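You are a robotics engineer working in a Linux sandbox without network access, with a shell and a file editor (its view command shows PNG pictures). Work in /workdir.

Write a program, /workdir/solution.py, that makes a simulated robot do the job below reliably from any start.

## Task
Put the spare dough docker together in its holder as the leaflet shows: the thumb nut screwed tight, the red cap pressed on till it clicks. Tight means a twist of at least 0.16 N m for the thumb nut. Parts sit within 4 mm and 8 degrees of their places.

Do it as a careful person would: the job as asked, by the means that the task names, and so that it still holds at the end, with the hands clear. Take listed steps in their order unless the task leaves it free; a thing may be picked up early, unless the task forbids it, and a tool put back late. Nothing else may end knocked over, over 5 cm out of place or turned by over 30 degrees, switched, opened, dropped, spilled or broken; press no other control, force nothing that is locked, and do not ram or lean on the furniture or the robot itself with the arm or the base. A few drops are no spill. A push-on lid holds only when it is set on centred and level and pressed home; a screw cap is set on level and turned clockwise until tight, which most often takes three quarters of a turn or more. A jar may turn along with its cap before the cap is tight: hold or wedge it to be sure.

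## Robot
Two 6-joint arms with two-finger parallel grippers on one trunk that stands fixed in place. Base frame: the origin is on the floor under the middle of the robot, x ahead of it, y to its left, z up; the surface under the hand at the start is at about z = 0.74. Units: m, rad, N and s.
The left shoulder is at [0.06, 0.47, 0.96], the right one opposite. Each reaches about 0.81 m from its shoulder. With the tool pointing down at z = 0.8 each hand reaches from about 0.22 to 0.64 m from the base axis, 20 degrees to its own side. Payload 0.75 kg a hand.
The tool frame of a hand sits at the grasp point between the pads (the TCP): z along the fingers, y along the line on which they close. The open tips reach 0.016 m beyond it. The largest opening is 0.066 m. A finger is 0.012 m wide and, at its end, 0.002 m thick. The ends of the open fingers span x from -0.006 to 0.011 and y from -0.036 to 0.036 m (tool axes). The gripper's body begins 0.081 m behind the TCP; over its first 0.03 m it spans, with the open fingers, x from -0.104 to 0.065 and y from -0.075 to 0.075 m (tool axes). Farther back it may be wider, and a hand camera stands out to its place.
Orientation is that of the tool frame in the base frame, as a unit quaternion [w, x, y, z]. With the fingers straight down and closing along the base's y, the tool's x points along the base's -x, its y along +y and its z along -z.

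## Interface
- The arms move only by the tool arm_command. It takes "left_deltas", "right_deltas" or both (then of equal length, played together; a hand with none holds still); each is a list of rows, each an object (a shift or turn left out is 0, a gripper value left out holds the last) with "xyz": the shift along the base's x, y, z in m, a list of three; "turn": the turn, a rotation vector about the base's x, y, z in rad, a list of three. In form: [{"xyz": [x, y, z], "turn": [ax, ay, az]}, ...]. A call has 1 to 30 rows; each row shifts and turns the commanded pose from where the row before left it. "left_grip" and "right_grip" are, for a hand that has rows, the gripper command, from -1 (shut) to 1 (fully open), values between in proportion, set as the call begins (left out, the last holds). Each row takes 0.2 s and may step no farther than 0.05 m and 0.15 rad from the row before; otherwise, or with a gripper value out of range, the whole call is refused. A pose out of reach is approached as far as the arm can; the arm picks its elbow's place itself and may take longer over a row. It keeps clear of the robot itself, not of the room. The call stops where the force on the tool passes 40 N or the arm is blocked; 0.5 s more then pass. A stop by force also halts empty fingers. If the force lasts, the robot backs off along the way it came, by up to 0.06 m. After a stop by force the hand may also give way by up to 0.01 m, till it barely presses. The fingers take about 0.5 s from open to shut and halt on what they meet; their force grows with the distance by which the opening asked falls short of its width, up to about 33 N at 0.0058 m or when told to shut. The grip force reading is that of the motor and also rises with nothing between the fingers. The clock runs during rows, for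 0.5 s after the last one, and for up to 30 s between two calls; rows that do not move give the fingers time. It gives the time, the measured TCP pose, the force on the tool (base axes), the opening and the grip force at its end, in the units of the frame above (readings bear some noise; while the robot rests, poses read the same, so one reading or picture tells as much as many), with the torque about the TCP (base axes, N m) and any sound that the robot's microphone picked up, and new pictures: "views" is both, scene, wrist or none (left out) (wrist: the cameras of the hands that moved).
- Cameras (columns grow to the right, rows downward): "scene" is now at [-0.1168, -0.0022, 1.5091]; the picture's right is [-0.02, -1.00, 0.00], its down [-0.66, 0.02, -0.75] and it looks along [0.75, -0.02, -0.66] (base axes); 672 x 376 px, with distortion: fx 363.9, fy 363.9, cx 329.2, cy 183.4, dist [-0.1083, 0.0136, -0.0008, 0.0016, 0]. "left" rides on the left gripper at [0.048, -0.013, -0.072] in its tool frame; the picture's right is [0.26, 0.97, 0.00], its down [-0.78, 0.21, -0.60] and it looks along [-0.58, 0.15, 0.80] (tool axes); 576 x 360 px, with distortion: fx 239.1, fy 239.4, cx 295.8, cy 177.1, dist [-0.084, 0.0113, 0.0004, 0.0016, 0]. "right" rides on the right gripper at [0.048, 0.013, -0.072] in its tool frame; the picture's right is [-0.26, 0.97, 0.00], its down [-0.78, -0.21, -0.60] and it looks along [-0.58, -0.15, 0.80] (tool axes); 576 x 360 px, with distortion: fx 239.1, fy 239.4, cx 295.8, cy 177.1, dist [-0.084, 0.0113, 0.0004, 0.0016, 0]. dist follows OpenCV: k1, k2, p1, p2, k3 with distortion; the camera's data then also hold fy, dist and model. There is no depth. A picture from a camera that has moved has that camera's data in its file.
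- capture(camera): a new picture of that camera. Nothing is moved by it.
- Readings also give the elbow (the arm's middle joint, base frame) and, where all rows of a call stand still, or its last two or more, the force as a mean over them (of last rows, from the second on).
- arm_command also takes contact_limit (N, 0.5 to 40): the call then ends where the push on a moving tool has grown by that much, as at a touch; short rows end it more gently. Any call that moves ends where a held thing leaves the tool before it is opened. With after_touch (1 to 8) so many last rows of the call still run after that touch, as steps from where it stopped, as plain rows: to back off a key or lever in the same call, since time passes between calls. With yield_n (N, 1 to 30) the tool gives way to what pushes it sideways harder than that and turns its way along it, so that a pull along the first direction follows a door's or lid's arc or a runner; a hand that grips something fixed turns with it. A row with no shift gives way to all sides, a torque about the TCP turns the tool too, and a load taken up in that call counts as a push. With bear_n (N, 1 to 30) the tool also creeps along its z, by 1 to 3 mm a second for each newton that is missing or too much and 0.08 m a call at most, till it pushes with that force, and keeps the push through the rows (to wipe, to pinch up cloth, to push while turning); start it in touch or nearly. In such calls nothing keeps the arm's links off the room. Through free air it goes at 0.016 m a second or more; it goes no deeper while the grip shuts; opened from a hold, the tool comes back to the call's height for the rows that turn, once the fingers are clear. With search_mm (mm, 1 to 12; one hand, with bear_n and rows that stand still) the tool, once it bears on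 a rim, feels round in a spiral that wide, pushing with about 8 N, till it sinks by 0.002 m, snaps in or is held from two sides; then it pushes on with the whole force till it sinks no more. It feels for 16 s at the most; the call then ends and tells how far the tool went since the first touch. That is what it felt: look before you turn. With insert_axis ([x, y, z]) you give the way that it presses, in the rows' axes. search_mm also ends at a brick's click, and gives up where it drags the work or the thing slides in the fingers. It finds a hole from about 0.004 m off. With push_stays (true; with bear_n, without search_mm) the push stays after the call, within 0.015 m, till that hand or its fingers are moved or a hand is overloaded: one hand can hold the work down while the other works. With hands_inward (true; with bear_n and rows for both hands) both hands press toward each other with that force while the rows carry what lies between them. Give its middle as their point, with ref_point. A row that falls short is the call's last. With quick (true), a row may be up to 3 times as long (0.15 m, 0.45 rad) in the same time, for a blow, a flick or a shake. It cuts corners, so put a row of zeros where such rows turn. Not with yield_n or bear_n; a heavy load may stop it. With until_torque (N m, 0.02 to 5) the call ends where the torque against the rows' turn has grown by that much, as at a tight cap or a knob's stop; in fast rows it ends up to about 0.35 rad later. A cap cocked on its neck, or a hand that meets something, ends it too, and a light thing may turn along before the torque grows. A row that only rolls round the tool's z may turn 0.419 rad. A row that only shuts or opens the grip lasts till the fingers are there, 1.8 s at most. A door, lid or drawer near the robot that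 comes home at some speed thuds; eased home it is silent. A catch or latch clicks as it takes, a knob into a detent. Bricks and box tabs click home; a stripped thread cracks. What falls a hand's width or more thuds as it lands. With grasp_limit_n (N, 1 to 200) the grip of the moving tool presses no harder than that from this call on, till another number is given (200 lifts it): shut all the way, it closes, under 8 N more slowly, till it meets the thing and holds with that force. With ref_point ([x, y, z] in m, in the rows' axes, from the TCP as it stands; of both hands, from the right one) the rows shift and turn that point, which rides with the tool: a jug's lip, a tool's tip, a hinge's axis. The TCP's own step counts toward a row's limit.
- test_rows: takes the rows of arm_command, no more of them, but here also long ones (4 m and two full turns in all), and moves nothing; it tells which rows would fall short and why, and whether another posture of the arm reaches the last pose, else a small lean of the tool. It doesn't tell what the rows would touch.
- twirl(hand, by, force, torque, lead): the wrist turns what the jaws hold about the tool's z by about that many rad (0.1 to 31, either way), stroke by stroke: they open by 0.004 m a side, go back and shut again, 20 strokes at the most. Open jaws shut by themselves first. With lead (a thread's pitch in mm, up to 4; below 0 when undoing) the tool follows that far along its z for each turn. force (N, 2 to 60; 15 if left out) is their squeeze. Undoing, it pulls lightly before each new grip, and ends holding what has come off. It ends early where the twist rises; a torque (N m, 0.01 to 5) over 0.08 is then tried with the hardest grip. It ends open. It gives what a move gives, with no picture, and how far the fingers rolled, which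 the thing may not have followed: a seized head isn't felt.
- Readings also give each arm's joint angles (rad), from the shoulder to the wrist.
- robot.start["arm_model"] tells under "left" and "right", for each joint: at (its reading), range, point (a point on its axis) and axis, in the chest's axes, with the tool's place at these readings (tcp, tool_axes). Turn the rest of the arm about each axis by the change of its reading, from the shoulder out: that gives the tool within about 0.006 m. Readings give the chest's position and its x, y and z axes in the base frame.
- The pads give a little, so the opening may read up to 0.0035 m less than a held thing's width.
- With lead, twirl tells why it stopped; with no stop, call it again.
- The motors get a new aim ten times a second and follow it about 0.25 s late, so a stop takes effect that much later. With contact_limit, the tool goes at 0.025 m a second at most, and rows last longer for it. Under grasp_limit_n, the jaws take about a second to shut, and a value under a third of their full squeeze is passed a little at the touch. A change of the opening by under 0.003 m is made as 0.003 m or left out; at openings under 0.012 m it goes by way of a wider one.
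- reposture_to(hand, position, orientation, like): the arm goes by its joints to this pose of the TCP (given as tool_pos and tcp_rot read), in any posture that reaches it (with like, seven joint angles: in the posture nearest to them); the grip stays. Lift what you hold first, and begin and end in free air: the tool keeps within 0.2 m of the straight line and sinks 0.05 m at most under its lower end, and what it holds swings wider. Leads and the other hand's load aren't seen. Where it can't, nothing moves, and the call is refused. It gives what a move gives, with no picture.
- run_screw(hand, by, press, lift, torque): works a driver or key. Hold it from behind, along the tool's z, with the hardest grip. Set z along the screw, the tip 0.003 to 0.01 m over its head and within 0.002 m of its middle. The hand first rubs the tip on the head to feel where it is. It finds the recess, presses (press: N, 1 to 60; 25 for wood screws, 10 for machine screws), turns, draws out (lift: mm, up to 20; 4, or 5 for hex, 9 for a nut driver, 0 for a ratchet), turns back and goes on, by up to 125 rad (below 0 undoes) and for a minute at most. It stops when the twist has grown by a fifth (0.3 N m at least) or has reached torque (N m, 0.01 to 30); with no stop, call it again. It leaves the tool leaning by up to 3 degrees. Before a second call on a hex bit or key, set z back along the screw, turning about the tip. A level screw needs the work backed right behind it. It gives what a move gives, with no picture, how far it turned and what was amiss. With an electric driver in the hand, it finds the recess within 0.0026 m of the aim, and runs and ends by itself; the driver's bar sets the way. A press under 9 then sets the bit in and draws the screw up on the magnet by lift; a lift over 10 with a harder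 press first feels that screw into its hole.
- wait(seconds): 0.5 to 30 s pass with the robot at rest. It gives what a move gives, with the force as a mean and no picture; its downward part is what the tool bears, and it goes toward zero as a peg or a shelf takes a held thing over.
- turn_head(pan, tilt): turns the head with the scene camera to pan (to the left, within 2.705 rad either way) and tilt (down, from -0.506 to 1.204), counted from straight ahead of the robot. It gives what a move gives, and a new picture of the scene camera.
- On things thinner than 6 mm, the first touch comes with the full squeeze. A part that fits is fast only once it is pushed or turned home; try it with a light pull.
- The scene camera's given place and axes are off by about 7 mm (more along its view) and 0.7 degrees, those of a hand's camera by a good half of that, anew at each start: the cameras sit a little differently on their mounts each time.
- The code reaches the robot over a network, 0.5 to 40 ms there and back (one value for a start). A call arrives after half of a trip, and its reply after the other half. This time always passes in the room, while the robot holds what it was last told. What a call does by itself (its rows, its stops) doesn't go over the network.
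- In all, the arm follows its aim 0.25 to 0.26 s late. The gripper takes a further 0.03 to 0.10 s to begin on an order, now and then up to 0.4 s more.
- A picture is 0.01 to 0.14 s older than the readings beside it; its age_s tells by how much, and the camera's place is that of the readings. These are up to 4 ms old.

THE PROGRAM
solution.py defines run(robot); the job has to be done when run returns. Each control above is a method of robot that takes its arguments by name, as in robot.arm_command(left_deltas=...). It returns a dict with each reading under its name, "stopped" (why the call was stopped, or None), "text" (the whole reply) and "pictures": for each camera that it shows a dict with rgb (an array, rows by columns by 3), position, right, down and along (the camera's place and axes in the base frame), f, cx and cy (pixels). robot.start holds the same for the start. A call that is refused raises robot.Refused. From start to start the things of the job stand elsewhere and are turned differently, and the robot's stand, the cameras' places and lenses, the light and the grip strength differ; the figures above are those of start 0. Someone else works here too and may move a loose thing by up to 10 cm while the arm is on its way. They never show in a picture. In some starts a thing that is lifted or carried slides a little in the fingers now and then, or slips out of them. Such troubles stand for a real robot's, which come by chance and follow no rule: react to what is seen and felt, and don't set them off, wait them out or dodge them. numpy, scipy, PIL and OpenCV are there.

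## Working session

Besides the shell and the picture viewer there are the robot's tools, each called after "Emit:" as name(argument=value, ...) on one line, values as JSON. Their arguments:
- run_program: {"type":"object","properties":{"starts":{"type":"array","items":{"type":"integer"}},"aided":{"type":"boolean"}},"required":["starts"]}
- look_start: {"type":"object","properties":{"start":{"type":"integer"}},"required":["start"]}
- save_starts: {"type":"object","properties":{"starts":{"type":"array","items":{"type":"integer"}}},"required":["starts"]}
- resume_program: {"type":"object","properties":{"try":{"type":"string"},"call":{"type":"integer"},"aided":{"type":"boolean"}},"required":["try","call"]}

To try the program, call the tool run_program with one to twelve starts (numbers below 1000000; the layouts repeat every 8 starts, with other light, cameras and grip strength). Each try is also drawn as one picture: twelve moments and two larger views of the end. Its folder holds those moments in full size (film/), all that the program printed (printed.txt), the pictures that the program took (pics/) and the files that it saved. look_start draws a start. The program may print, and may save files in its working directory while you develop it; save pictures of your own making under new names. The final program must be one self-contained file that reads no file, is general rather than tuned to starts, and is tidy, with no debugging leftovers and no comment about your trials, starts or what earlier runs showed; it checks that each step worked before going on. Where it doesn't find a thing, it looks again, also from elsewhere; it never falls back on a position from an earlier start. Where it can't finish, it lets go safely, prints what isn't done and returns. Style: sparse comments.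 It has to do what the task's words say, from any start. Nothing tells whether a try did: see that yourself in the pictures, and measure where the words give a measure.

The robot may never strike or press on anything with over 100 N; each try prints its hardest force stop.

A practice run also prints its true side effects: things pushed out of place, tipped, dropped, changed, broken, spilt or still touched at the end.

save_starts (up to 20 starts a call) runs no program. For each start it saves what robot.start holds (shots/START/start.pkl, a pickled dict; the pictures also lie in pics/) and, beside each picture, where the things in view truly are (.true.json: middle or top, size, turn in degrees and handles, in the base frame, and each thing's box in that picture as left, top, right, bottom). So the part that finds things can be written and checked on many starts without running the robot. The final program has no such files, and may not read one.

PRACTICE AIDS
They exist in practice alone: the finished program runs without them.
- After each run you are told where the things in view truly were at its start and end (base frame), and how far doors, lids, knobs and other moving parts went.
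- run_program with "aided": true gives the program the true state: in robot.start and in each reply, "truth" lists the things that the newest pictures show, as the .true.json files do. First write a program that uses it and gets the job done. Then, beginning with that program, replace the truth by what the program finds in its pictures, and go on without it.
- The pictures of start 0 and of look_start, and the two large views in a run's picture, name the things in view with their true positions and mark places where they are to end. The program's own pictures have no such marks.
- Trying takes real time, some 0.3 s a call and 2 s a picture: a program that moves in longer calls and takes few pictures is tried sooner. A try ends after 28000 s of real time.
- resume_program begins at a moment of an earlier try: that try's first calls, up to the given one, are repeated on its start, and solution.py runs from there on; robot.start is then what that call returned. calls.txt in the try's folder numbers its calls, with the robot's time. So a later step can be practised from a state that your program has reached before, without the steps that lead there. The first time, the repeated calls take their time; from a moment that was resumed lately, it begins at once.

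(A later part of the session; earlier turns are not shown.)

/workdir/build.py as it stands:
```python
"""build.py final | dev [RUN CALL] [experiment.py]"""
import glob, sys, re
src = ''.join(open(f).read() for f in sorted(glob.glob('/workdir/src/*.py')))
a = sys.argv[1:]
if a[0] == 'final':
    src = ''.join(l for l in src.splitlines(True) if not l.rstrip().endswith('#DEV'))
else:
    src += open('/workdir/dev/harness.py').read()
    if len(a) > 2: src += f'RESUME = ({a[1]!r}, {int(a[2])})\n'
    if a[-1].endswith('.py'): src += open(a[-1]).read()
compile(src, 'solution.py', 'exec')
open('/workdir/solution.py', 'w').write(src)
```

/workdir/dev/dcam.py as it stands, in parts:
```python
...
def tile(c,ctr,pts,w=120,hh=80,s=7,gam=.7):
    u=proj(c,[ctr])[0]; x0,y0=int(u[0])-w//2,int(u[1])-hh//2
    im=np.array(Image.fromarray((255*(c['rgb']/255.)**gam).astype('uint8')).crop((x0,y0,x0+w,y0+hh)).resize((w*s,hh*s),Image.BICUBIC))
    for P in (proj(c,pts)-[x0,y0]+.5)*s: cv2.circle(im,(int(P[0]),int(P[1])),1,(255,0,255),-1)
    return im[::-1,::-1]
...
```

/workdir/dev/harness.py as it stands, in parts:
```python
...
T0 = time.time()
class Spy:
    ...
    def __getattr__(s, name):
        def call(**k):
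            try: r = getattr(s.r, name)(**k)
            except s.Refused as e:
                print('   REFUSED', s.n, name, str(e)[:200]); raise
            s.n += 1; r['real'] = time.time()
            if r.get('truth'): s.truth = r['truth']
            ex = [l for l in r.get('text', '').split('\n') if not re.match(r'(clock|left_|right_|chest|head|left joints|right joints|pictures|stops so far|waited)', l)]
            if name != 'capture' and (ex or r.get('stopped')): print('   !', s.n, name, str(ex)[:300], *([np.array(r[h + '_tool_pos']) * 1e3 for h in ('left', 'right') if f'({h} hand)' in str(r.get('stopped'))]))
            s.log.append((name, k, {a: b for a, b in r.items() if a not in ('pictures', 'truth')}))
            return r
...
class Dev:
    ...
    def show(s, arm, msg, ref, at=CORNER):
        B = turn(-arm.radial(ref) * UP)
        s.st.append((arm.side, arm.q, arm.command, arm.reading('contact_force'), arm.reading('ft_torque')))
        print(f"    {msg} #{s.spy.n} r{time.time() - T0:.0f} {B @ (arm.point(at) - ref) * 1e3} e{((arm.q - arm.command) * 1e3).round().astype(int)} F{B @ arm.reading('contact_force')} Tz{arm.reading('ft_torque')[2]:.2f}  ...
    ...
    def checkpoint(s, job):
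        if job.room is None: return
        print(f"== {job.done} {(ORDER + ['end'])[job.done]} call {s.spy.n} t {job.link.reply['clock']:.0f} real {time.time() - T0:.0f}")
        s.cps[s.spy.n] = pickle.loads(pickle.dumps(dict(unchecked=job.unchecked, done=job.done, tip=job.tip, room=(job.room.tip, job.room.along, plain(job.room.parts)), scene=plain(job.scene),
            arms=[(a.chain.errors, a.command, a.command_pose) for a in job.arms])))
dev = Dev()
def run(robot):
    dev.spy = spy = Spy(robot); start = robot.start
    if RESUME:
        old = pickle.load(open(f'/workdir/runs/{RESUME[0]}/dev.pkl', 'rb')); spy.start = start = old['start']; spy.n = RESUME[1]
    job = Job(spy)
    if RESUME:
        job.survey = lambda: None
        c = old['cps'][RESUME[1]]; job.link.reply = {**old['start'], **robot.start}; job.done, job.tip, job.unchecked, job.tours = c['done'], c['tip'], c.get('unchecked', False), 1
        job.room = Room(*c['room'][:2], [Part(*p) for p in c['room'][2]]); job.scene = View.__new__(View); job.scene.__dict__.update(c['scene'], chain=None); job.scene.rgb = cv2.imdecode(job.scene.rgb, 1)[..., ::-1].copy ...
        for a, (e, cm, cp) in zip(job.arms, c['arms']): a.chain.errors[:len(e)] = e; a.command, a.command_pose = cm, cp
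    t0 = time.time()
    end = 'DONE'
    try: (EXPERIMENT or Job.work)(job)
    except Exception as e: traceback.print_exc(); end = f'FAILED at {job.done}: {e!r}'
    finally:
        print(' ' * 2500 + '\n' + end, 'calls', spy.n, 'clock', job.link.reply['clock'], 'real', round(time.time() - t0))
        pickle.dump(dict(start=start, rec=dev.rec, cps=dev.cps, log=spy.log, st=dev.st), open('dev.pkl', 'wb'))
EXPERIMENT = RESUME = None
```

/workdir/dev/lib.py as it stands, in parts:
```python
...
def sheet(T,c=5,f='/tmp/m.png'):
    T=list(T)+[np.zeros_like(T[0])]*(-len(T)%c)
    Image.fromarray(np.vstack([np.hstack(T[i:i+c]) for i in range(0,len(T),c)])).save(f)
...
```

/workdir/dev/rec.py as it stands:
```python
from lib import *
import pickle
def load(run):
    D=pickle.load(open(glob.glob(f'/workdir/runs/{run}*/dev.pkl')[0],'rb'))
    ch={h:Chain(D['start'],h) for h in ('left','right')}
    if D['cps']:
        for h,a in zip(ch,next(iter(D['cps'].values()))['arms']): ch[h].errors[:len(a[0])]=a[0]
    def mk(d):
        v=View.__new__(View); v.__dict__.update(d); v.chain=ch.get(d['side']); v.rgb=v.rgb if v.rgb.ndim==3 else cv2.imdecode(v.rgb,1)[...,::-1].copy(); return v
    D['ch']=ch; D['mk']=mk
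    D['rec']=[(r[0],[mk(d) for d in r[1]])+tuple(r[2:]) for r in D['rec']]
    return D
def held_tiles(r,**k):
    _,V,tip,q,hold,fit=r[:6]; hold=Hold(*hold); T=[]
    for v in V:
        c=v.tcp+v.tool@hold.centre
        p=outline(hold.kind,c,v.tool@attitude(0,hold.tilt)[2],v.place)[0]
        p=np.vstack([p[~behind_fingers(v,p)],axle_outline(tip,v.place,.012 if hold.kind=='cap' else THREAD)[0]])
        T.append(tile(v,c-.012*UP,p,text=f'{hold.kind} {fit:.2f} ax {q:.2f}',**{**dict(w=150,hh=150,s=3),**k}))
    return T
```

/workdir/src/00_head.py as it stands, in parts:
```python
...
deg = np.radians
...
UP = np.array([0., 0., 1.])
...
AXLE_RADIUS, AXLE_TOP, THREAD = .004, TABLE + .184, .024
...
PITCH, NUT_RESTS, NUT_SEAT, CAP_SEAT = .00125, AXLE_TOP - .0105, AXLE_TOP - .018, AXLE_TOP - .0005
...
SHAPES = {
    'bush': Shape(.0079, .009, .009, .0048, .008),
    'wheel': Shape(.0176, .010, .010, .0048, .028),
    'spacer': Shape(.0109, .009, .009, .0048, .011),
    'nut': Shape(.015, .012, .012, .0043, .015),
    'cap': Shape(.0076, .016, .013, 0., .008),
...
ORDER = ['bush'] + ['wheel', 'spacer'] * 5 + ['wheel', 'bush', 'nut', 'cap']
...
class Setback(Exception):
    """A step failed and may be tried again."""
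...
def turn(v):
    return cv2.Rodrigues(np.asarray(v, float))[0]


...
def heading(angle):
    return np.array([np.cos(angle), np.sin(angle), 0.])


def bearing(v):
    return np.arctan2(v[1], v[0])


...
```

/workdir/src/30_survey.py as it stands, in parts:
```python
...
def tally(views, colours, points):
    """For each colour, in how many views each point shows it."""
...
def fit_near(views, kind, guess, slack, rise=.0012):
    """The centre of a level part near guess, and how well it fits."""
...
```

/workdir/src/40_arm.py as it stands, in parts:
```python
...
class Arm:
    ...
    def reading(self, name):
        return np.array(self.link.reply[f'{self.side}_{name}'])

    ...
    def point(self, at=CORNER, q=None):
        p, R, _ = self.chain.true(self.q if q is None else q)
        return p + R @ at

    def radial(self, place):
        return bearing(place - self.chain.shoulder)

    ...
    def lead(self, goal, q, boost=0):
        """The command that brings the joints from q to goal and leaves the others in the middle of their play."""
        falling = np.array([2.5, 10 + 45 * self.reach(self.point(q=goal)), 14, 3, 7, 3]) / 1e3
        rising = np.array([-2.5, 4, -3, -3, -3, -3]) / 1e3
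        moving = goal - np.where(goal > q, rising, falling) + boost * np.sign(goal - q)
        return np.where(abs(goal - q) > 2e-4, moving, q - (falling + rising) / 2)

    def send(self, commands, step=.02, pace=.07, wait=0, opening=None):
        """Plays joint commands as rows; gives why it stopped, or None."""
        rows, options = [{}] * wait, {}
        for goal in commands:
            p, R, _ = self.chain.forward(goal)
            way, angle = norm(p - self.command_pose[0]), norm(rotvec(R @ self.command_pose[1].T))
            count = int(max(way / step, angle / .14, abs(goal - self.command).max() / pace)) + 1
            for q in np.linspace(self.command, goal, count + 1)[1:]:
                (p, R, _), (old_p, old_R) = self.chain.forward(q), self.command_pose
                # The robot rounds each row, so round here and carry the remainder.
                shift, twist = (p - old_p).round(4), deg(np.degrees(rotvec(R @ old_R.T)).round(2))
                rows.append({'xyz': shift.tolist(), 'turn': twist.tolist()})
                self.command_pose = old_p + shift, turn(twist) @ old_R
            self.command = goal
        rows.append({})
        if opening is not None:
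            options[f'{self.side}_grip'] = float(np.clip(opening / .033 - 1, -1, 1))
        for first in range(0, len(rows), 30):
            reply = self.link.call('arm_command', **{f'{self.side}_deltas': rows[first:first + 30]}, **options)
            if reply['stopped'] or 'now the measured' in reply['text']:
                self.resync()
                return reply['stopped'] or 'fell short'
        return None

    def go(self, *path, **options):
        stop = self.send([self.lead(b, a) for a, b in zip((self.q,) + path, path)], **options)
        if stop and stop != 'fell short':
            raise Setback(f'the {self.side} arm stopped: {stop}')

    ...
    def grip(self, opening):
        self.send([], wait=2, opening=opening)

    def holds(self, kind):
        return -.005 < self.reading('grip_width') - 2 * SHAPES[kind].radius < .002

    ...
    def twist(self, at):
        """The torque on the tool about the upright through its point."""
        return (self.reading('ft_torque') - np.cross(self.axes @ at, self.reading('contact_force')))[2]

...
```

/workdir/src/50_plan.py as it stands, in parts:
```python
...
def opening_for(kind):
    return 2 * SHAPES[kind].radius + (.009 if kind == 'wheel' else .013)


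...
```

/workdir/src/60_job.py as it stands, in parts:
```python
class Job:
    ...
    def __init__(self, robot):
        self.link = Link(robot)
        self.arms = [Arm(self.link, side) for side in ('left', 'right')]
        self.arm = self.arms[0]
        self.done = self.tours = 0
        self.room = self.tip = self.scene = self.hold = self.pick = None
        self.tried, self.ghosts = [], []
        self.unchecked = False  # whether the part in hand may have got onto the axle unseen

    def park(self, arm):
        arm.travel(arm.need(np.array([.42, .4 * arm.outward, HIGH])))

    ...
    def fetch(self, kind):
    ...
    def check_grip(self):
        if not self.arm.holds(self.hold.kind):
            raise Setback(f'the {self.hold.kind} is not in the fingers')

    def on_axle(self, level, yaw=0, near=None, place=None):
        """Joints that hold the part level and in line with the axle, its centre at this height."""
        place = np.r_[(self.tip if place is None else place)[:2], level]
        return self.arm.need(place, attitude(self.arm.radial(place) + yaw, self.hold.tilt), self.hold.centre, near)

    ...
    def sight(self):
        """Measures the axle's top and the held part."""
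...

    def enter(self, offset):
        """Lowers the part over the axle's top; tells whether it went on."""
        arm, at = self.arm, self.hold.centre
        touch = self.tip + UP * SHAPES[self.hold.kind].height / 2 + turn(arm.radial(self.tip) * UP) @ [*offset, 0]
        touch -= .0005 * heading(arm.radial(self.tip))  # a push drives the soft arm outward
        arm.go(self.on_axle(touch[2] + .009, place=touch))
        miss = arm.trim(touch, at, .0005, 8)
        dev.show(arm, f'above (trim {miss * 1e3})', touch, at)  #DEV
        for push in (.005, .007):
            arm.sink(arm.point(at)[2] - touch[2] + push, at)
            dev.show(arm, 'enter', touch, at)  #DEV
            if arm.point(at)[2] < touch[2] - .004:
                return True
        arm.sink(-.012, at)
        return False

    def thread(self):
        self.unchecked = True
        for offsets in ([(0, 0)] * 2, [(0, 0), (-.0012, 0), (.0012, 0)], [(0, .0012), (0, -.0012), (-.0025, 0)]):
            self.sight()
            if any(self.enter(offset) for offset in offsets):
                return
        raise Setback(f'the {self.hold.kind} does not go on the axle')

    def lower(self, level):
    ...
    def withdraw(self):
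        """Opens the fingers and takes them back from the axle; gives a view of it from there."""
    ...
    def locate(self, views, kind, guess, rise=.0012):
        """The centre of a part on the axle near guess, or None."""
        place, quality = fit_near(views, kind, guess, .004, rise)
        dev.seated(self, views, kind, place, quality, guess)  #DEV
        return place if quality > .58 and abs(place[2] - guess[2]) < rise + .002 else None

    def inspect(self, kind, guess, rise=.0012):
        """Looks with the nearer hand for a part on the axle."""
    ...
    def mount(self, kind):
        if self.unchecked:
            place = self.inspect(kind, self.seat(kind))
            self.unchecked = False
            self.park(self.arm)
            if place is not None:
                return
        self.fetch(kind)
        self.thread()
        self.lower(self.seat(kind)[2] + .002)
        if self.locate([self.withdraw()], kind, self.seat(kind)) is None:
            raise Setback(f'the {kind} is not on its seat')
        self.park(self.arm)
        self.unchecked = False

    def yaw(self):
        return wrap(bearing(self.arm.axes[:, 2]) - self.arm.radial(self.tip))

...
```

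```bash
cd /workdir; for s in 40 47 50; do echo $s; awk '/^== 13 nut/{p=1} /^== 14/{p=0} p' runs/022_start$s/printed.txt | grep swing | tail -10 | cut -c5-140; done; cat > /tmp/t5.py <<'E'
import sys,pickle,glob; sys.path.insert(0,'/workdir/dev')
import numpy as np
for f in sorted(glob.glob('/workdir/runs/022*/dev.pkl')):
    D=pickle.load(open(f,'rb'))
    g=[(r[h+'_grip_width'],r[h+'_grip_force'],h) for n,k,r in D['log'] if n=='arm_command' for h in ('left','right') if h+'_deltas' in k and .026<r[h+'_grip_width']<.0295 and r[h+'_grip_force']>3]
    print(f[-16:-8],[(h[0],round(w*1e3,1),round(F)) for w,F,h in g[:1]+g[20:22]+g[-3:]])
E
python3 /tmp/t5.py
```

```text
40
swing 0 twist 0.03 #704 r2666 [-0.7  2.4  6.7] e[ 2 24  1 -9 10 10] F[-0.4  0.5  3.4] Tz0.03 w28.8
swing -55 twist 0.18 #705 r2697 [1.4 5.9 6.4] e[ 8 -2  8 -9  0 -3] F[-7.4 -0.3  5.6] Tz0.15 w28.8
swing 55 twist -0.12 #706 r2709 [-0.3 -1.2 -2.8] e[ 1  6 17  0 -6  1] F[-6.4  2.   0.4] Tz-0.09 w42.8
swing 0 twist 0.03 #707 r2744 [-0.9  2.6  7.2] e[ 2 22  4  1  6 -4] F[-1.5 -0.9  3.3] Tz0.02 w28.0
swing -55 twist 0.46 #708 r2777 [2.  1.5 6.7] e[  1  -5  15 -15  -9 -16] F[-4.  -1.6  5.4] Tz0.44 w28.4
swing 55 twist -0.12 #709 r2786 [-1.5 -0.1 -3.2] e[ 4  2 23 -4 -8  5] F[-6.3  1.8  0.1] Tz-0.09 w43.2
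swing 0 twist 0.46 #710 r2821 [-0.1  2.1  6.3] e[  0  26  -1  14   9 -27] F[ 7.5 -1.   0.8] Tz0.45 w28.0
swing -55 twist 0.42 #711 r2853 [2.4 1.2 5.2] e[ -1  -3  16 -12 -13  -7] F[-5.4 -1.2  4.1] Tz0.39 w28.4
swing 55 twist -0.11 #712 r2864 [ 1.2 -0.3 -1.8] e[ 5 10  4 -9 -4 12] F[-5.9  1.8  1. ] Tz-0.08 w43.2
swing 0 twist 0.45 #713 r2898 [-0.1  2.8  5.5] e[  2  28  -3   4  11 -20] F[4.7 0.1 0.4] Tz0.45 w28.0
47
swing 0 twist 0.18 #705 r2817 [-0.5  0.7  6.9] e[  2  26   1 -12   9  14] F[-3.9 -0.9  3.6] Tz0.17 w28.8
swing -55 twist 0.26 #706 r2843 [1.8 1.  6.3] e[ 0 -1  8 10 -3 11] F[-7.2 -2.2  4.8] Tz0.22 w28.8
swing 55 twist -0.10 #707 r2857 [-1.4 -0.6 -4.1] e[-1  6 21 -2 -3 -1] F[-8.   2.   0.3] Tz-0.06 w42.8
swing 0 twist 0.06 #708 r2891 [5.6 3.1 7.7] e[ -1  39 -14 -14 -12  24] F[23.8  0.3 -0.2] Tz0.06 w28.0
swing -55 twist 0.29 #709 r2921 [ 4.2 -7.7  7. ] e[ 16  -3  10   9 -18  18] F[-0.2 -3.2  4.8] Tz0.28 w26.4
swing 55 twist -0.11 #710 r2936 [-1.2 -1.4 -4.1] e[-1  6 20  2 -4 -1] F[-8.3  2.9  0.4] Tz-0.06 w43.2
swing 0 twist 0.24 #711 r2980 [0.2 3.8 6.9] e[-3 27 -1 -4  6  5] F[7.2 0.  0. ] Tz0.24 w28.0
swing -55 twist 0.40 #712 r3009 [ 3.6 -2.5  6.1] e[  7   1   7  12 -13  20] F[-0.9 -2.4  4.5] Tz0.39 w27.6
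swing 55 twist -0.11 #713 r3019 [-0.5 -0.6 -4.3] e[-2 10 14  0 -3 -3] F[-9.2  3.1 -0.9] Tz-0.06 w42.8
swing 0 twist 0.55 #714 r3054 [6.3 3.8 7.7] e[ -3  41 -18 -12 -11  31] F[26.1 -0.1  0.5] Tz0.55 w27.6
50
swing 0 twist 0.03 #653 r2846 [-0.4  0.3  6.3] e[ 3 27  0 -8  9  0] F[-1.  -1.   3.3] Tz0.02 w28.6
swing -55 twist 0.15 #654 r2879 [-0.3 -0.2  5.4] e[ 2 -4 15  6  1  4] F[-12.6  -0.9   6.4] Tz0.09 w28.4
swing 55 twist -0.12 #655 r2916 [-0.7 -1.6 -4.3] e[ -1  10  12   5  -1 -10] F[-8.1  3.2 -0.5] Tz-0.07 w43.4
swing 0 twist 0.06 #656 r2953 [-1.   0.5  6.7] e[  2  25   2  -3  10 -10] F[-1.2  0.1  1.1] Tz0.06 w28.9
swing -55 twist 0.15 #657 r2981 [ 1.5 -3.8  5.7] e[ 8  3  1  5  3 22] F[-7.5 -3.   5.4] Tz0.11 w27.9
swing 55 twist -0.13 #658 r3000 [-0.4 -0.8 -4.7] e[-2 12  9  4 -1 -8] F[-8.9  1.1 -0.9] Tz-0.09 w42.9
swing 0 twist 0.25 #659 r3046 [1.7 3.6 6.3] e[ -3  31  -1 -10  -6  24] F[11.9 -1.1 -1. ] Tz0.24 w28.6
swing -55 twist 0.28 #660 r3085 [ 3.  -7.2  4.1] e[15  5  1  4 -7 15] F[-3.  -3.7  2. ] Tz0.25 w26.1
swing 55 twist -0.09 #661 r3103 [-0.8 -0.8 -4. ] e[-2 14  3  6  7 -6] F[-9.   2.1 -0.1] Tz-0.04 w43.1
swing 0 twist 0.30 #662 r3151 [1.9 3.6 6.7] e[-3 32 -6 -7  1 19] F[10.5  0.7 -1.2] Tz0.30 w28.7
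_start30 [('r', 28.1, 33), ('r', 28.9, 19), ('r', 28.9, 19), ('r', 28.3, 26), ('r', 28.7, 28), ('r', 28.3, 33)]
_start37 [('r', 28.1, 33), ('r', 28.7, 20), ('r', 28.7, 20), ('r', 28.1, 32), ('r', 28.3, 32), ('r', 28.1, 32)]
_start38 [('r', 28.1, 29), ('r', 28.9, 18), ('r', 28.9, 17), ('r', 28.5, 23), ('r', 27.7, 26), ('r', 28.1, 28)]
_start40 [('r', 28.4, 33), ('r', 28.0, 31), ('r', 28.0, 31), ('r', 28.0, 31), ('r', 28.4, 31), ('r', 28.0, 31)]
_start44 []
_start45 [('r', 28.4, 23), ('r', 29.3, 14), ('r', 28.7, 14), ('r', 28.4, 21), ('r', 28.7, 23), ('r', 27.8, 21)]
_start46 [('r', 28.2, 33), ('r', 29.1, 20), ('r', 28.5, 19), ('r', 28.2, 32), ('r', 28.5, 33), ('r', 28.2, 33)]
_start47 [('r', 28.8, 29), ('l', 28.4, 28), ('l', 28.4, 28), ('l', 28.0, 29), ('l', 27.6, 27), ('l', 27.6, 27)]
_start49 [('r', 28.2, 33), ('l', 29.2, 20), ('l', 28.6, 17), ('l', 27.9, 15), ('l', 26.5, 6), ('l', 27.9, 18)]
_start50 [('r', 28.8, 33), ('l', 28.4, 18), ('l', 28.8, 19), ('l', 28.6, 20), ('l', 26.1, 12), ('l', 28.7, 20)]
_start51 [('r', 28.9, 32), ('l', 28.9, 18), ('l', 28.9, 18), ('l', 28.9, 32), ('l', 26.1, 18), ('l', 28.9, 32)]
_start54 [('r', 28.1, 33), ('r', 28.4, 19), ('r', 28.6, 19), ('r', 28.3, 33), ('r', 28.6, 33), ('r', 28.3, 33)]
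```

```bash
cd /workdir
cat > /tmp/t6.py <<'E'
import sys; sys.path.insert(0,'/workdir/dev')
from rec import *
def share(views,kind,centre):
    out=[]
    for view in views:
        front=bearing(view.place-centre)
        pts=centre+[heading(front+a)*.0062 for a in deg(np.arange(-80,81,10))]-UP*(SHAPES[kind].height/2-.001)
        out.append(tally([view],(kind,),pts).mean())
    return np.mean(out)
P={k:[] for k in SHAPES}; N={k:[] for k in SHAPES}; T=[]
for f in sorted(glob.glob('/workdir/runs/022*')):
    D=load(f.split('/')[-1]); s=f[-2:]
    for r in D['rec']:
        if r[0]=='lying' and r[2][0]=='nut' and len(T)<4: T.append(tile(r[1][1],r[2][1],w=90,hh=70,s=3,gam=.45))
        if r[0]!='seated': continue
        _,V,kind,place,q,seat=r
        if s=='44' and q<.39: continue
        P[kind].append((share(V,kind,place),q,int(s),len(V)))
        i=int(round((seat[2]-.780)/.0094))
        if kind in('nut','cap'):
            if kind=='cap' or seat[2]>.907: continue
            i=13
        nk=ORDER[i+1]; g=seat+UP*(SHAPES[kind].height+SHAPES[nk].height)/2
        if nk=='nut': g[2]=NUT_RESTS
        if nk=='cap': g[2]=CAP_SEAT
        p2,q2=fit_near(V,nk,g,.004,.0012); N[nk].append((share(V,nk,p2),q2,int(s),i+1))
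for k in SHAPES:
    p,n=np.array(P[k]),np.array(N[k])
    print(k,len(p),'present lowest',p[p[:,0].argsort()[:4]].tolist().__repr__()[:0],np.round(p[p[:,0].argsort()[:5]],2).tolist(),'minq',p[:,1].min().round(2))
    print('   ',len(n),'absent highest',np.round(n[(-n[:,0]).argsort()[:5]],2).tolist(),'maxq',n[:,1].max().round(2))
sheet(T,4)
E
python3 /tmp/t6.py
```

```text
bush 23 present lowest  [[0.88, 0.72, 51.0, 1.0], [0.94, 0.83, 30.0, 1.0], [1.0, 0.75, 37.0, 1.0], [1.0, 0.76, 30.0, 1.0], [1.0, 0.76, 38.0, 1.0]] minq 0.69
    11 absent highest [[0.0, 0.3, 30.0, 12.0], [0.0, 0.31, 37.0, 12.0], [0.0, 0.35, 38.0, 12.0], [0.0, 0.39, 40.0, 12.0], [0.0, 0.18, 45.0, 12.0]] maxq 0.44
wheel 69 present lowest  [[1.0, 0.8, 30.0, 1.0], [1.0, 0.82, 30.0, 1.0], [1.0, 0.8, 30.0, 1.0], [1.0, 0.79, 30.0, 1.0], [1.0, 0.83, 30.0, 1.0]] minq 0.4
    69 absent highest [[0.41, 0.29, 51.0, 11.0], [0.35, 0.33, 30.0, 7.0], [0.35, 0.24, 47.0, 1.0], [0.18, 0.37, 38.0, 7.0], [0.18, 0.36, 47.0, 9.0]] maxq 0.42
spacer 57 present lowest  [[1.0, 0.94, 30.0, 1.0], [1.0, 0.93, 30.0, 1.0], [1.0, 0.9, 30.0, 1.0], [1.0, 0.92, 30.0, 1.0], [1.0, 0.93, 30.0, 1.0]] minq 0.83
    58 absent highest [[0.0, 0.31, 30.0, 2.0], [0.0, 0.32, 30.0, 4.0], [0.0, 0.27, 30.0, 6.0], [0.0, 0.25, 30.0, 8.0], [0.0, 0.28, 30.0, 10.0]] maxq 0.36
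nut 44 present lowest  [[0.74, 0.9, 30.0, 2.0], [0.76, 0.84, 45.0, 1.0], [0.88, 0.82, 49.0, 2.0], [0.91, 0.82, 47.0, 2.0], [0.91, 0.9, 54.0, 2.0]] minq 0.78
    11 absent highest [[0.18, 0.34, 37.0, 13.0], [0.18, 0.53, 38.0, 13.0], [0.18, 0.36, 51.0, 13.0], [0.12, 0.42, 47.0, 13.0], [0.06, 0.39, 46.0, 13.0]] maxq 0.56
cap 22 present lowest  [[0.94, 0.96, 47.0, 2.0], [1.0, 0.98, 30.0, 1.0], [1.0, 1.0, 37.0, 1.0], [1.0, 0.93, 30.0, 2.0], [1.0, 1.0, 38.0, 1.0]] minq 0.91
    15 absent highest [[0.0, 0.5, 30.0, 14.0], [0.0, 0.59, 37.0, 14.0], [0.0, 0.54, 38.0, 14.0], [0.0, 0.41, 40.0, 14.0], [0.0, 0.34, 45.0, 14.0]] maxq 0.59
```

View /tmp/m.png

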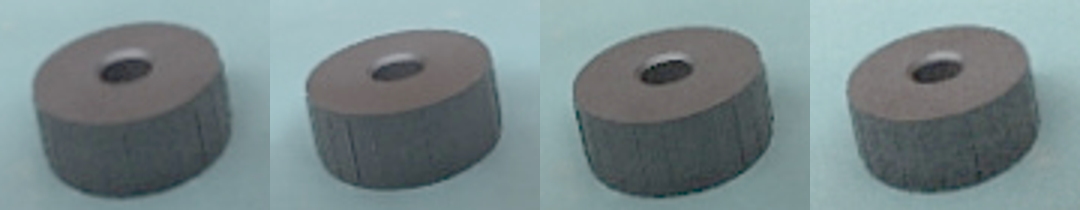

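```bash
cd /workdir; python3 - <<'E'
def sub(f,a,b):
    s=open(f).read(); assert s.count(a)==1,(f,a,s.count(a)); open(f,'w').write(s.replace(a,b))
open('src/30_survey.py','a').write('''

def coloured(views, kind, centre):
    """The share of the part's foot, near its bore, that shows its colour."""
    foot = centre - UP * (SHAPES[kind].height / 2 - .001)
    arcs = [[heading(bearing(view.place - centre) + angle) for angle in deg(np.arange(-80, 81, 10))] for view in views]
    return np.mean([tally([view], (kind,), foot + .0062 * np.array(arc)) for view, arc in zip(views, arcs)])
''')
sub('src/40_arm.py','''    def send(self, commands, step=.02, pace=.07, wait=0, opening=None):
        """Plays joint commands as rows; gives why it stopped, or None."""
        rows, options = [{}] * wait, {}
''','''    def send(self, commands, step=.02, pace=.07, wait=0, opening=None, **options):
        """Plays joint commands as rows; gives why it stopped, or None."""
        rows = [{}] * wait
''')
sub('src/40_arm.py','''    def go(self, *path, **options):
        stop = self.send([self.lead(b, a) for a, b in zip((self.q,) + path, path)], **options)
''','''    def follow(self, *path, **options):
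        return self.send([self.lead(b, a) for a, b in zip((self.q,) + path, path)], **options)

    def go(self, *path, **options):
        stop = self.follow(*path, **options)
''')
sub('src/60_job.py','''        self.unchecked = False  # whether the part in hand may have got onto the axle unseen
''','''        self.offered = self.entered = False  # whether the next part has been over the axle, and went onto it
''')
sub('src/60_job.py','''    def enter(self, offset):
        """Lowers the part over the axle's top; tells whether it went on."""
        arm, at = self.arm, self.hold.centre
        touch = self.tip + UP * SHAPES[self.hold.kind].height / 2 + turn(arm.radial(self.tip) * UP) @ [*offset, 0]
        touch -= .0005 * heading(arm.radial(self.tip))  # a push drives the soft arm outward
''','''    def beside_tip(self, outward, left):
        """An aim near the axle's top; a little short of it, as a push drives the soft arm outward."""
        return self.tip + turn(self.arm.radial(self.tip) * UP) @ [outward - .0005, left, 0]

    def enter(self, offset):
        """Lowers the part over the axle's top; tells whether it went on."""
        arm, at = self.arm, self.hold.centre
        touch = self.beside_tip(*offset) + UP * SHAPES[self.hold.kind].height / 2
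''')
sub('src/60_job.py','''        self.unchecked = True
        for offsets in ([(0, 0)] * 2, [(0, 0), (-.0012, 0), (.0012, 0)], [(0, .0012), (0, -.0012), (-.0025, 0)]):
            self.sight()
            if any(self.enter(offset) for offset in offsets):
                return
''','''        self.offered = True
        for offsets in ([(0, 0)] * 2, [(0, 0), (-.0012, 0), (.0012, 0)], [(0, .0012), (0, -.0012), (-.0025, 0)]):
            self.sight()
            if any(self.enter(offset) for offset in offsets):
                self.check_grip()
                self.entered = True
                return
''')
sub('src/60_job.py','''        arm, at = self.arm, self.hold.centre
        level = max(level, AXLE_TOP - .1 / np.cos(self.hold.tilt))  # keeps the gripper's body off the axle
        while (now := arm.point(at)[2]) > level + .003:
            arm.go(*[self.on_axle(z) for z in np.linspace(now, max(level, now - .03), 4)[1:]], step=.008)
            dev.show(arm, 'lower', np.r_[self.tip[:2], level], at)  #DEV
            if arm.point(at)[2] > now - .001:
                break
''','''        """Takes the part down the axle; where it catches on the thread's end, tries again a little aside."""
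        arm, at, start = self.arm, self.hold.centre, -.005
        level = max(level, AXLE_TOP - .1 / np.cos(self.hold.tilt))  # keeps the gripper's body off the axle
        for offset in ((0, 0), (-.001, 0), (.0015, 0), (0, .0012), (0, -.0012)):
            now = arm.point(at)[2]
            if now < level + .004 or not arm.holds(self.hold.kind):
                return
            levels = np.linspace(max(now + start, level), level, int((now - level) / .012) + 2)
            arm.follow(*[self.on_axle(z, place=self.beside_tip(*offset)) for z in levels], step=.008, contact_limit=10)
            dev.show(arm, 'lower', np.r_[self.tip[:2], level], at)  #DEV
            start = .004
''')
sub('src/60_job.py','''        dev.seated(self, views, kind, place, quality, guess)  #DEV
        return place if quality > .58 and abs(place[2] - guess[2]) < rise + .002 else None
''','''        quality = (quality + coloured(views, kind, place)) / 2
        dev.seated(self, views, kind, place, quality, guess)  #DEV
        return place if quality > .55 and abs(place[2] - guess[2]) < rise + .0025 else None
''')
sub('src/60_job.py','''        if self.unchecked:
            place = self.inspect(kind, self.seat(kind))
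            self.unchecked = False
            self.park(self.arm)
            if place is not None:
                return
        self.fetch(kind)
        self.thread()
        self.lower(self.seat(kind)[2] + .002)
        if self.locate([self.withdraw()], kind, self.seat(kind)) is None:
            raise Setback(f'the {kind} is not on its seat')
        self.park(self.arm)
        self.unchecked = False
''','''        seated = self.offered and self.inspect(kind, self.seat(kind)) is not None
        if not seated and not self.entered:
            if self.offered:
                self.park(self.arm)
            self.offered = False
            self.fetch(kind)
            self.thread()
            self.lower(self.seat(kind)[2] + .002)
            seated = self.locate([self.withdraw()], kind, self.seat(kind)) is not None
        if not seated:
            raise Setback(f'the {kind} is not on its seat')
        self.park(self.arm)
        self.offered = self.entered = False
''')
sub('dev/harness.py',"unchecked=job.unchecked, ","flags=(job.offered, job.entered), ")
sub('dev/harness.py',"job.done, job.tip, job.unchecked, job.tours = c['done'], c['tip'], c.get('unchecked', False), 1","job.done, job.tip, (job.offered, job.entered), job.tours = c['done'], c['tip'], c.get('flags', (False, False)), 1")
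sub('dev/harness.py',"            try: r = getattr(s.r, name)(**k)\n","            if time.time() - T0 > LIMIT: raise TimeoutError('real time')\n            try: r = getattr(s.r, name)(**k)\n")
sub('dev/harness.py',"EXPERIMENT = RESUME = None","EXPERIMENT = RESUME = None\nLIMIT = 5400")
E
cat > dev/x5.py <<'E'
def x_swing(job, level, yaw, **o):
    arm, path = job.arm, [job.arm.q]
    for angle in np.linspace(job.yaw(), yaw, int(abs(yaw - job.yaw()) / .13) + 2)[1:]:
        path.append(job.on_axle(level, angle, path[-1]))
    stop = arm.follow(*path[1:], pace=.4, **o)
    dev.show(arm, f"sw {np.degrees(yaw):.0f} at {np.degrees(job.yaw()):.0f} {o.get('until_torque', '')} {'STOP' if stop else ''} twist {arm.twist(job.hold.centre):.2f} g{arm.reading('grip_force'):.0f}", np.r_[job.tip[:2], level], job.hold.centre)
    return stop
def x_screw(job, level):
    arm, S, wide, gentle = job.arm, deg(55), opening_for('nut'), .03 - .0048
    hits = 0
    for i in range(26):
        x_swing(job, level + .001, S, opening=wide, wait=1)
        low = arm.point(job.hold.centre)[2] - .007
        stop = x_swing(job, low, -S, opening=gentle, wait=2, until_torque=(.06, .1)[i % 2])
        hits = hits + 1 if stop else 0
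        level = max(NUT_SEAT, level - PITCH * (S - job.yaw()) / 2 / np.pi)
        if hits >= 3 and i > 16: break
    print('FINE idle'); x_swing(job, level + .001, deg(24), opening=wide, wait=1)
    for y in range(20, -21, -5): x_swing(job, level + .001, deg(y))
    for start in (24, 12):
        print('FINE grip', start); x_swing(job, level + .001, deg(start), opening=wide, wait=1); low = arm.point(job.hold.centre)[2] - .007
        arm.grip(0)
        for y in range(start - 4, start - 37, -5): x_swing(job, low, deg(y))
    for limit, start in ((.16, 20), (.2, 20), (.16, 10), (.25, 15), (.2, 30)):
        print('UNTIL', limit); x_swing(job, level + .001, deg(start), opening=wide, wait=1); low = arm.point(job.hold.centre)[2] - .007
        arm.grip(0)
        x_swing(job, low, deg(start - 30), until_torque=limit)
    return True
Job.screw = x_screw
E
python3 build.py dev dev/x5.py
```

```text
(no output)
```

Emit:
run_program(starts=[49,44,45,54,47,51], aided=true)

```text
start 49: the program ran to its end; ended at 1420 s after 984 calls; force stops 0; side effects: none; picture: runs/023_start49/film.png
truly, at the start (base frame, m): brass bush middle [0.647, -0.11, 0.744], turned -117.0 degrees; spiked wheel middle [0.453, 0.054, 0.745], turned -116.0 degrees; wheel spacer middle [0.438, -0.065, 0.744], turned -87.0 degrees; spiked wheel middle [0.463, 0.176, 0.745], turned -105.0 degrees; wheel spacer middle [0.381, -0.038, 0.744], turned -103.0 degrees; spiked wheel middle [0.478, 0.386, 0.745], turned -43.0 degrees; wheel spacer middle [0.391, -0.153, 0.744], turned -60.0 degrees; spiked wheel middle [0.58, 0.123, 0.745], turned -75.0 degrees; wheel spacer middle [0.5, -0.108, 0.744], turned -34.0 degrees; spiked wheel middle [0.586, 0.241, 0.745],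 turned -38.0 degrees; wheel spacer middle [0.55, -0.088, 0.744], turned -78.0 degrees; spiked wheel middle [0.583, 0.391, 0.745], turned -50.0 degrees; brass bush middle [0.597, -0.043, 0.744], turned -88.0 degrees; thumb nut middle [0.522, -0.32, 0.746], turned -118.0 degrees; axle cap middle [0.6, -0.242, 0.748], turned -68.0 degrees; docker frame middle [0.626, 0.03, 0.838], turned -90.0 degrees
truly, at the end (base frame, m): brass bush middle [0.535, 0.032, 0.893], turned -108.0 degrees; spiked wheel middle [0.536, 0.031, 0.79], turned -116.0 degrees; spiked wheel middle [0.536, 0.031, 0.809], turned -116.0 degrees; spiked wheel middle [0.536, 0.032, 0.865], turned -92.0 degrees; wheel spacer middle [0.536, 0.032, 0.856], turned -70.0 degrees; spiked wheel middle [0.536, 0.032, 0.846], turned -90.0 degrees; wheel spacer middle [0.536, 0.032, 0.874], turned -18.0 degrees; spiked wheel middle [0.536, 0.031, 0.827], turned -62.0 degrees; spiked wheel middle [0.536, 0.032, 0.884], turned -91.0 degrees; thumb nut middle [0.536, 0.032, 0.906], turned -72.0 degrees; axle cap middle [0.536, 0.032, 0.923], turned -40.0 degrees; dough docker leaflet middle [0.805, 0.3, 0.873], turned -105.0 degrees
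                                                                                                                                                                                                                                                                                                                                                                                                                                                                                                                                                                                                                                                                                                                                                                                                                                                                                                                                                                                                                                                                                                                                                                                                                                                                                                                                                                                                                                                                                                                                                                                                                                                                                                                                                                                                                                                                                                                                                                                                                                                                                                                                                                                                                                                                                                                                                                                                                                                                                                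                                                             
DONE calls 983 clock 1420.1 real 4427

start 44: the program ran to its end; ended at 708 s after 565 calls; force stops 0; side effects: none; picture: runs/023_start44/film.png
truly, at the start (base frame, m): brass bush middle [0.607, -0.146, 0.744], turned -80.0 degrees; spiked wheel middle [0.428, 0.047, 0.745], turned -95.0 degrees; wheel spacer middle [0.468, -0.086, 0.744], turned -97.0 degrees; spiked wheel middle [0.426, 0.132, 0.745], turned -56.0 degrees; wheel spacer middle [0.467, -0.274, 0.744], turned -92.0 degrees; spiked wheel middle [0.473, 0.275, 0.745], turned -71.0 degrees; wheel spacer middle [0.395, -0.199, 0.744], turned -107.0 degrees; spiked wheel middle [0.671, 0.095, 0.745], turned -68.0 degrees; wheel spacer middle [0.517, -0.198, 0.744], turned -61.0 degrees; spiked wheel middle [0.527, 0.11, 0.745], turned -42.0 degrees; wheel spacer middle [0.666, -0.158, 0.744], turned -79.0 degrees; spiked wheel middle [0.607, 0.237, 0.745], turned -35.0 degrees; brass bush middle [0.578, -0.223, 0.744], turned -97.0 degrees; thumb nut middle [0.577, -0.325, 0.746], turned -80.0 degrees; axle cap middle [0.687, -0.236, 0.748], turned -102.0 degrees; docker frame middle [0.626, -0.07, 0.838], turned -90.0 degrees
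truly, at the end (base frame, m): 
                                                                                                                                                                                                                                                                                                                                                                                                                                                                                                                                                                                                                                                                                                                                                                                                                                                                                                                                                                                                                                                                                                                                                                                                                                                                                                                                                                                                                                                                                                                                                                                                                                                                                                                                                                                                                                                                                                                                                                                                                                                                                                                                                                                                                                                                                                                                                                                                                                                            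                                         
FAILED at 11: Trouble(Setback('the wheel is not on its seat')) calls 565 clock 708.0 real 950

start 45: the program ran to its end; ended at 1113 s after 740 calls; force stops 0; side effects: none; picture: runs/023_start45/film.png
truly, at the start (base frame, m): brass bush middle [0.615, -0.198, 0.744], turned -68.0 degrees; spiked wheel middle [0.4, -0.062, 0.745], turned -100.0 degrees; wheel spacer middle [0.527, -0.138, 0.744], turned -114.0 degrees; spiked wheel middle [0.451, 0.125, 0.745], turned -83.0 degrees; wheel spacer middle [0.478, -0.183, 0.744], turned -114.0 degrees; spiked wheel middle [0.393, 0.227, 0.745], turned -60.0 degrees; wheel spacer middle [0.513, -0.339, 0.744], turned -69.0 degrees; spiked wheel middle [0.518, 0.027, 0.745], turned -62.0 degrees; wheel spacer middle [0.637, -0.269, 0.744], turned -67.0 degrees; spiked wheel middle [0.545, 0.157, 0.745], turned -21.0 degrees; wheel spacer middle [0.563, -0.237, 0.744], turned -75.0 degrees; spiked wheel middle [0.543, 0.265, 0.745], turned -18.0 degrees; brass bush middle [0.695, -0.258, 0.744], turned -91.0 degrees; thumb nut middle [0.599, -0.441, 0.746], turned -100.0 degrees; axle cap middle [0.656, -0.377, 0.748], turned -70.0 degrees; docker frame middle [0.626, -0.07, 0.838], turned -90.0 degrees
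truly, at the end (base frame, m): spiked wheel middle [0.536, -0.07, 0.79], turned -126.0 degrees; wheel spacer middle [0.536, -0.07, 0.818], turned -115.0 degrees; spiked wheel middle [0.536, -0.07, 0.809], turned -85.0 degrees; wheel spacer middle [0.536, -0.07, 0.799], turned -101.0 degrees; spiked wheel middle [0.536, -0.071, 0.865], turned -56.0 degrees; wheel spacer middle [0.536, -0.07, 0.856], turned -49.0 degrees; spiked wheel middle [0.536, -0.07, 0.846], turned -96.0 degrees; wheel spacer middle [0.536, -0.071, 0.874], turned -26.0 degrees; spiked wheel middle [0.536, -0.07, 0.827], turned -39.0 degrees; wheel spacer middle [0.536, -0.07, 0.837], turned -66.0 degrees; spiked wheel middle [0.536, -0.071, 0.884], turned -26.0 degrees; brass bush middle [0.536, -0.071, 0.893], turned -39.0 degrees; thumb nut middle [0.535, -0.071, 0.906], turned -66.0 degrees; axle cap middle [0.535, -0.071, 0.923], turned -24.0 degrees; dough docker leaflet middle [0.784, 0.249, 0.873], turned -101.0 degrees; docker frame middle [0.626, -0.07, 0.838], turned -90.0 degrees
                                                                                                                                                                                                                                                                                                                                                                                                                                                                                                                                                                                                                                                                                                                                                                                                                                                                                                                                                                                                                                                                                                                                                                                                                                                                                                                                                                      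                                                                                                                                                                                                                                                                                                                                                                                                                                                                                                                                                                                                                                                                                                                                                                                                                                                                                                                                                                                                                                                                                                                                                                                       
DONE calls 740 clock 1112.5 real 3840

start 54: the program ran to its end; ended at 1183 s after 752 calls; force stops 0; side effects: none; picture: runs/023_start54/film.png
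truly, at the start (base frame, m): brass bush middle [0.626, -0.134, 0.744], turned -108.0 degrees; spiked wheel middle [0.393, -0.028, 0.745], turned -84.0 degrees; wheel spacer middle [0.418, -0.125, 0.744], turned -81.0 degrees; spiked wheel middle [0.474, 0.062, 0.745], turned -70.0 degrees; wheel spacer middle [0.367, -0.168, 0.744], turned -56.0 degrees; spiked wheel middle [0.347, 0.133, 0.745], turned -69.0 degrees; wheel spacer middle [0.471, -0.27, 0.744], turned -94.0 degrees; spiked wheel middle [0.602, 0.019, 0.745], turned -53.0 degrees; wheel spacer middle [0.645, -0.189, 0.744], turned -55.0 degrees; spiked wheel middle [0.473, 0.157, 0.745], turned -53.0 degrees; wheel spacer middle [0.494, -0.141, 0.744], turned -45.0 degrees; spiked wheel middle [0.653, 0.299, 0.745], turned -42.0 degrees; brass bush middle [0.625, -0.307, 0.744], turned -85.0 degrees; thumb nut middle [0.392, -0.378, 0.746], turned -122.0 degrees; axle cap middle [0.588, -0.421, 0.748], turned -94.0 degrees; docker frame middle [0.626, -0.07, 0.838], turned -90.0 degrees
truly, at the end (base frame, m): spiked wheel middle [0.535, -0.07, 0.79], turned -90.0 degrees; wheel spacer middle [0.535, -0.07, 0.818], turned -100.0 degrees; spiked wheel middle [0.535, -0.07, 0.809], turned -70.0 degrees; wheel spacer middle [0.535, -0.071, 0.837], turned -64.0 degrees; spiked wheel middle [0.535, -0.071, 0.846], turned -57.0 degrees; wheel spacer middle [0.535, -0.071, 0.856], turned -57.0 degrees; spiked wheel middle [0.535, -0.071, 0.865], turned -64.0 degrees; wheel spacer middle [0.535, -0.071, 0.874], turned -23.0 degrees; spiked wheel middle [0.534, -0.071, 0.827], turned -69.0 degrees; wheel spacer middle [0.535, -0.07, 0.799], turned -40.0 degrees; spiked wheel middle [0.535, -0.071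, 0.884], turned -59.0 degrees; brass bush middle [0.535, -0.072, 0.893], turned -10.0 degrees; thumb nut middle [0.534, -0.071, 0.906], turned -81.0 degrees; axle cap middle [0.534, -0.071, 0.923], turned -59.0 degrees; docker frame middle [0.625, -0.07, 0.838], turned -90.0 degrees
                                                                                                                                                                                                                                                                                                                                                                                                                                                                                                                                                                                                                                                                                                                                                                                                                                                                                                                                                                                                                                                                                                                                                                                                                                                                                                                                                                                                                                                                                                                                                                                                                                                                                                                                                                                                                                                                                                                                                                                                                                                                                                                                                                                                   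                                                                                                                                                                                                                                                                                                                                                          
DONE calls 752 clock 1182.8 real 4123

start 47: the program ran to its end; ended at 490 s after 395 calls; force stops 0; side effects: furador wheel on the floor; picture: runs/023_start47/film.png
truly, at the start (base frame, m): brass bush middle [0.599, -0.068, 0.744], turned -123.0 degrees; spiked wheel middle [0.44, 0.075, 0.745], turned -119.0 degrees; wheel spacer middle [0.453, -0.044, 0.744], turned -96.0 degrees; spiked wheel middle [0.452, 0.182, 0.745], turned -113.0 degrees; wheel spacer middle [0.423, -0.166, 0.744], turned -50.0 degrees; spiked wheel middle [0.459, 0.345, 0.745], turned -30.0 degrees; wheel spacer middle [0.374, -0.162, 0.744], turned -41.0 degrees; spiked wheel middle [0.651, 0.118, 0.745], turned -91.0 degrees; wheel spacer middle [0.537, -0.103, 0.744], turned -38.0 degrees; spiked wheel middle [0.544, 0.233, 0.745], turned -44.0 degrees; wheel spacer middle [0.42, -0.088, 0.744], turned -47.0 degrees; spiked wheel middle [0.606, 0.373, 0.745], turned -22.0 degrees; brass bush middle [0.592, -0.197, 0.744], turned -70.0 degrees; thumb nut middle [0.448, -0.279, 0.746], turned -58.0 degrees; axle cap middle [0.545, -0.27, 0.748], turned -53.0 degrees; docker frame middle [0.626, 0.03, 0.838], turned -90.0 degrees
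truly, at the end (base frame, m): spiked wheel middle [0.535, 0.03, 0.79], turned -117.0 degrees; wheel spacer middle [0.536, 0.03, 0.799], turned -95.0 degrees; spiked wheel middle [0.536, 0.03, 0.809], turned -118.0 degrees; wheel spacer middle [0.423, -0.166, 0.744], turned -50.0 degrees; spiked wheel middle [0.459, 0.345, 0.745], turned -30.0 degrees; wheel spacer middle [0.374, -0.162, 0.744], turned -41.0 degrees; wheel spacer middle [0.535, 0.03, 0.818], turned -52.0 degrees; spiked wheel middle [0.535, 0.03, 0.827], turned -66.0 degrees; wheel spacer middle [0.535, 0.03, 0.837], turned -58.0 degrees; spiked wheel middle [0.606, 0.373, 0.745], turned -22.0 degrees; brass bush middle [0.592, -0.197, 0.744], turned -70.0 degrees; thumb nut middle [0.448, -0.279, 0.746], turned -58.0 degrees; axle cap middle [0.545, -0.27, 0.748], turned -53.0 degrees
                                                                                                                                                                                                                                                                                                                                                                                                                                                                                                                                                                                                                                                                                                                                                                                                                                                                                                                                                                                                                                                                                                                                                                                                                                                                                                                                                                                                                                                                                                                                                                                           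                                                                                                                                                                                                                                                                                                                                                                                                                                                                                                                                                                                                                                                                                                                                                                                                                                                                                                           
FAILED at 7: Trouble(Setback('the wheel is not on its seat')) calls 395 clock 490.2 real 527

start 51: the program ran to its end; ended at 1104 s after 726 calls; force stops 0; side effects: none; picture: runs/023_start51/film.png
truly, at the start (base frame, m): brass bush middle [0.527, -0.028, 0.744], turned -101.0 degrees; spiked wheel middle [0.419, 0.128, 0.745], turned -104.0 degrees; wheel spacer middle [0.583, -0.195, 0.744], turned -107.0 degrees; spiked wheel middle [0.446, 0.261, 0.745], turned -94.0 degrees; wheel spacer middle [0.491, -0.118, 0.744], turned -109.0 degrees; spiked wheel middle [0.361, 0.282, 0.745], turned -43.0 degrees; wheel spacer middle [0.397, -0.189, 0.744], turned -67.0 degrees; spiked wheel middle [0.512, 0.14, 0.745], turned -77.0 degrees; wheel spacer middle [0.485, -0.056, 0.744], turned -61.0 degrees; spiked wheel middle [0.638, 0.197, 0.745], turned -74.0 degrees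; wheel spacer middle [0.426, -0.056, 0.744], turned -42.0 degrees; spiked wheel middle [0.589, 0.382, 0.745], turned -47.0 degrees; brass bush middle [0.663, -0.17, 0.744], turned -100.0 degrees; thumb nut middle [0.526, -0.239, 0.746], turned -93.0 degrees; axle cap middle [0.557, -0.147, 0.748], turned -86.0 degrees; docker frame middle [0.625, 0.03, 0.838], turned -90.0 degrees
truly, at the end (base frame, m): brass bush middle [0.535, 0.03, 0.893], turned -121.0 degrees; spiked wheel middle [0.535, 0.03, 0.809], turned -88.0 degrees; wheel spacer middle [0.535, 0.03, 0.874], turned -98.0 degrees; spiked wheel middle [0.535, 0.03, 0.865], turned 92.0 degrees; spiked wheel middle [0.535, 0.03, 0.846], turned -57.0 degrees; wheel spacer middle [0.535, 0.03, 0.856], turned -49.0 degrees; spiked wheel middle [0.535, 0.03, 0.79], turned -85.0 degrees; spiked wheel middle [0.535, 0.03, 0.827], turned -86.0 degrees; spiked wheel middle [0.535, 0.03, 0.884], turned -68.0 degrees; thumb nut middle [0.535, 0.03, 0.906], turned -64.0 degrees; axle cap middle [0.535, 0.03, 0.923], turned -92.0 degrees
                                                                                                                                                                                                                                                                                                                                                                                                                                                                                                                                                                                                                                                                                                                                                                                                                                                                                                                                                                                                                                                                                                                                                                                                                                                                                                                                       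                                                                                                                                                                                                                                                                                                                                                                                                                                                                                                                                                                                                                                                                                                                                                                                                                                                                                                                                                                                                                                                                                                                                                                                                                      
DONE calls 726 clock 1103.5 real 3721
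```

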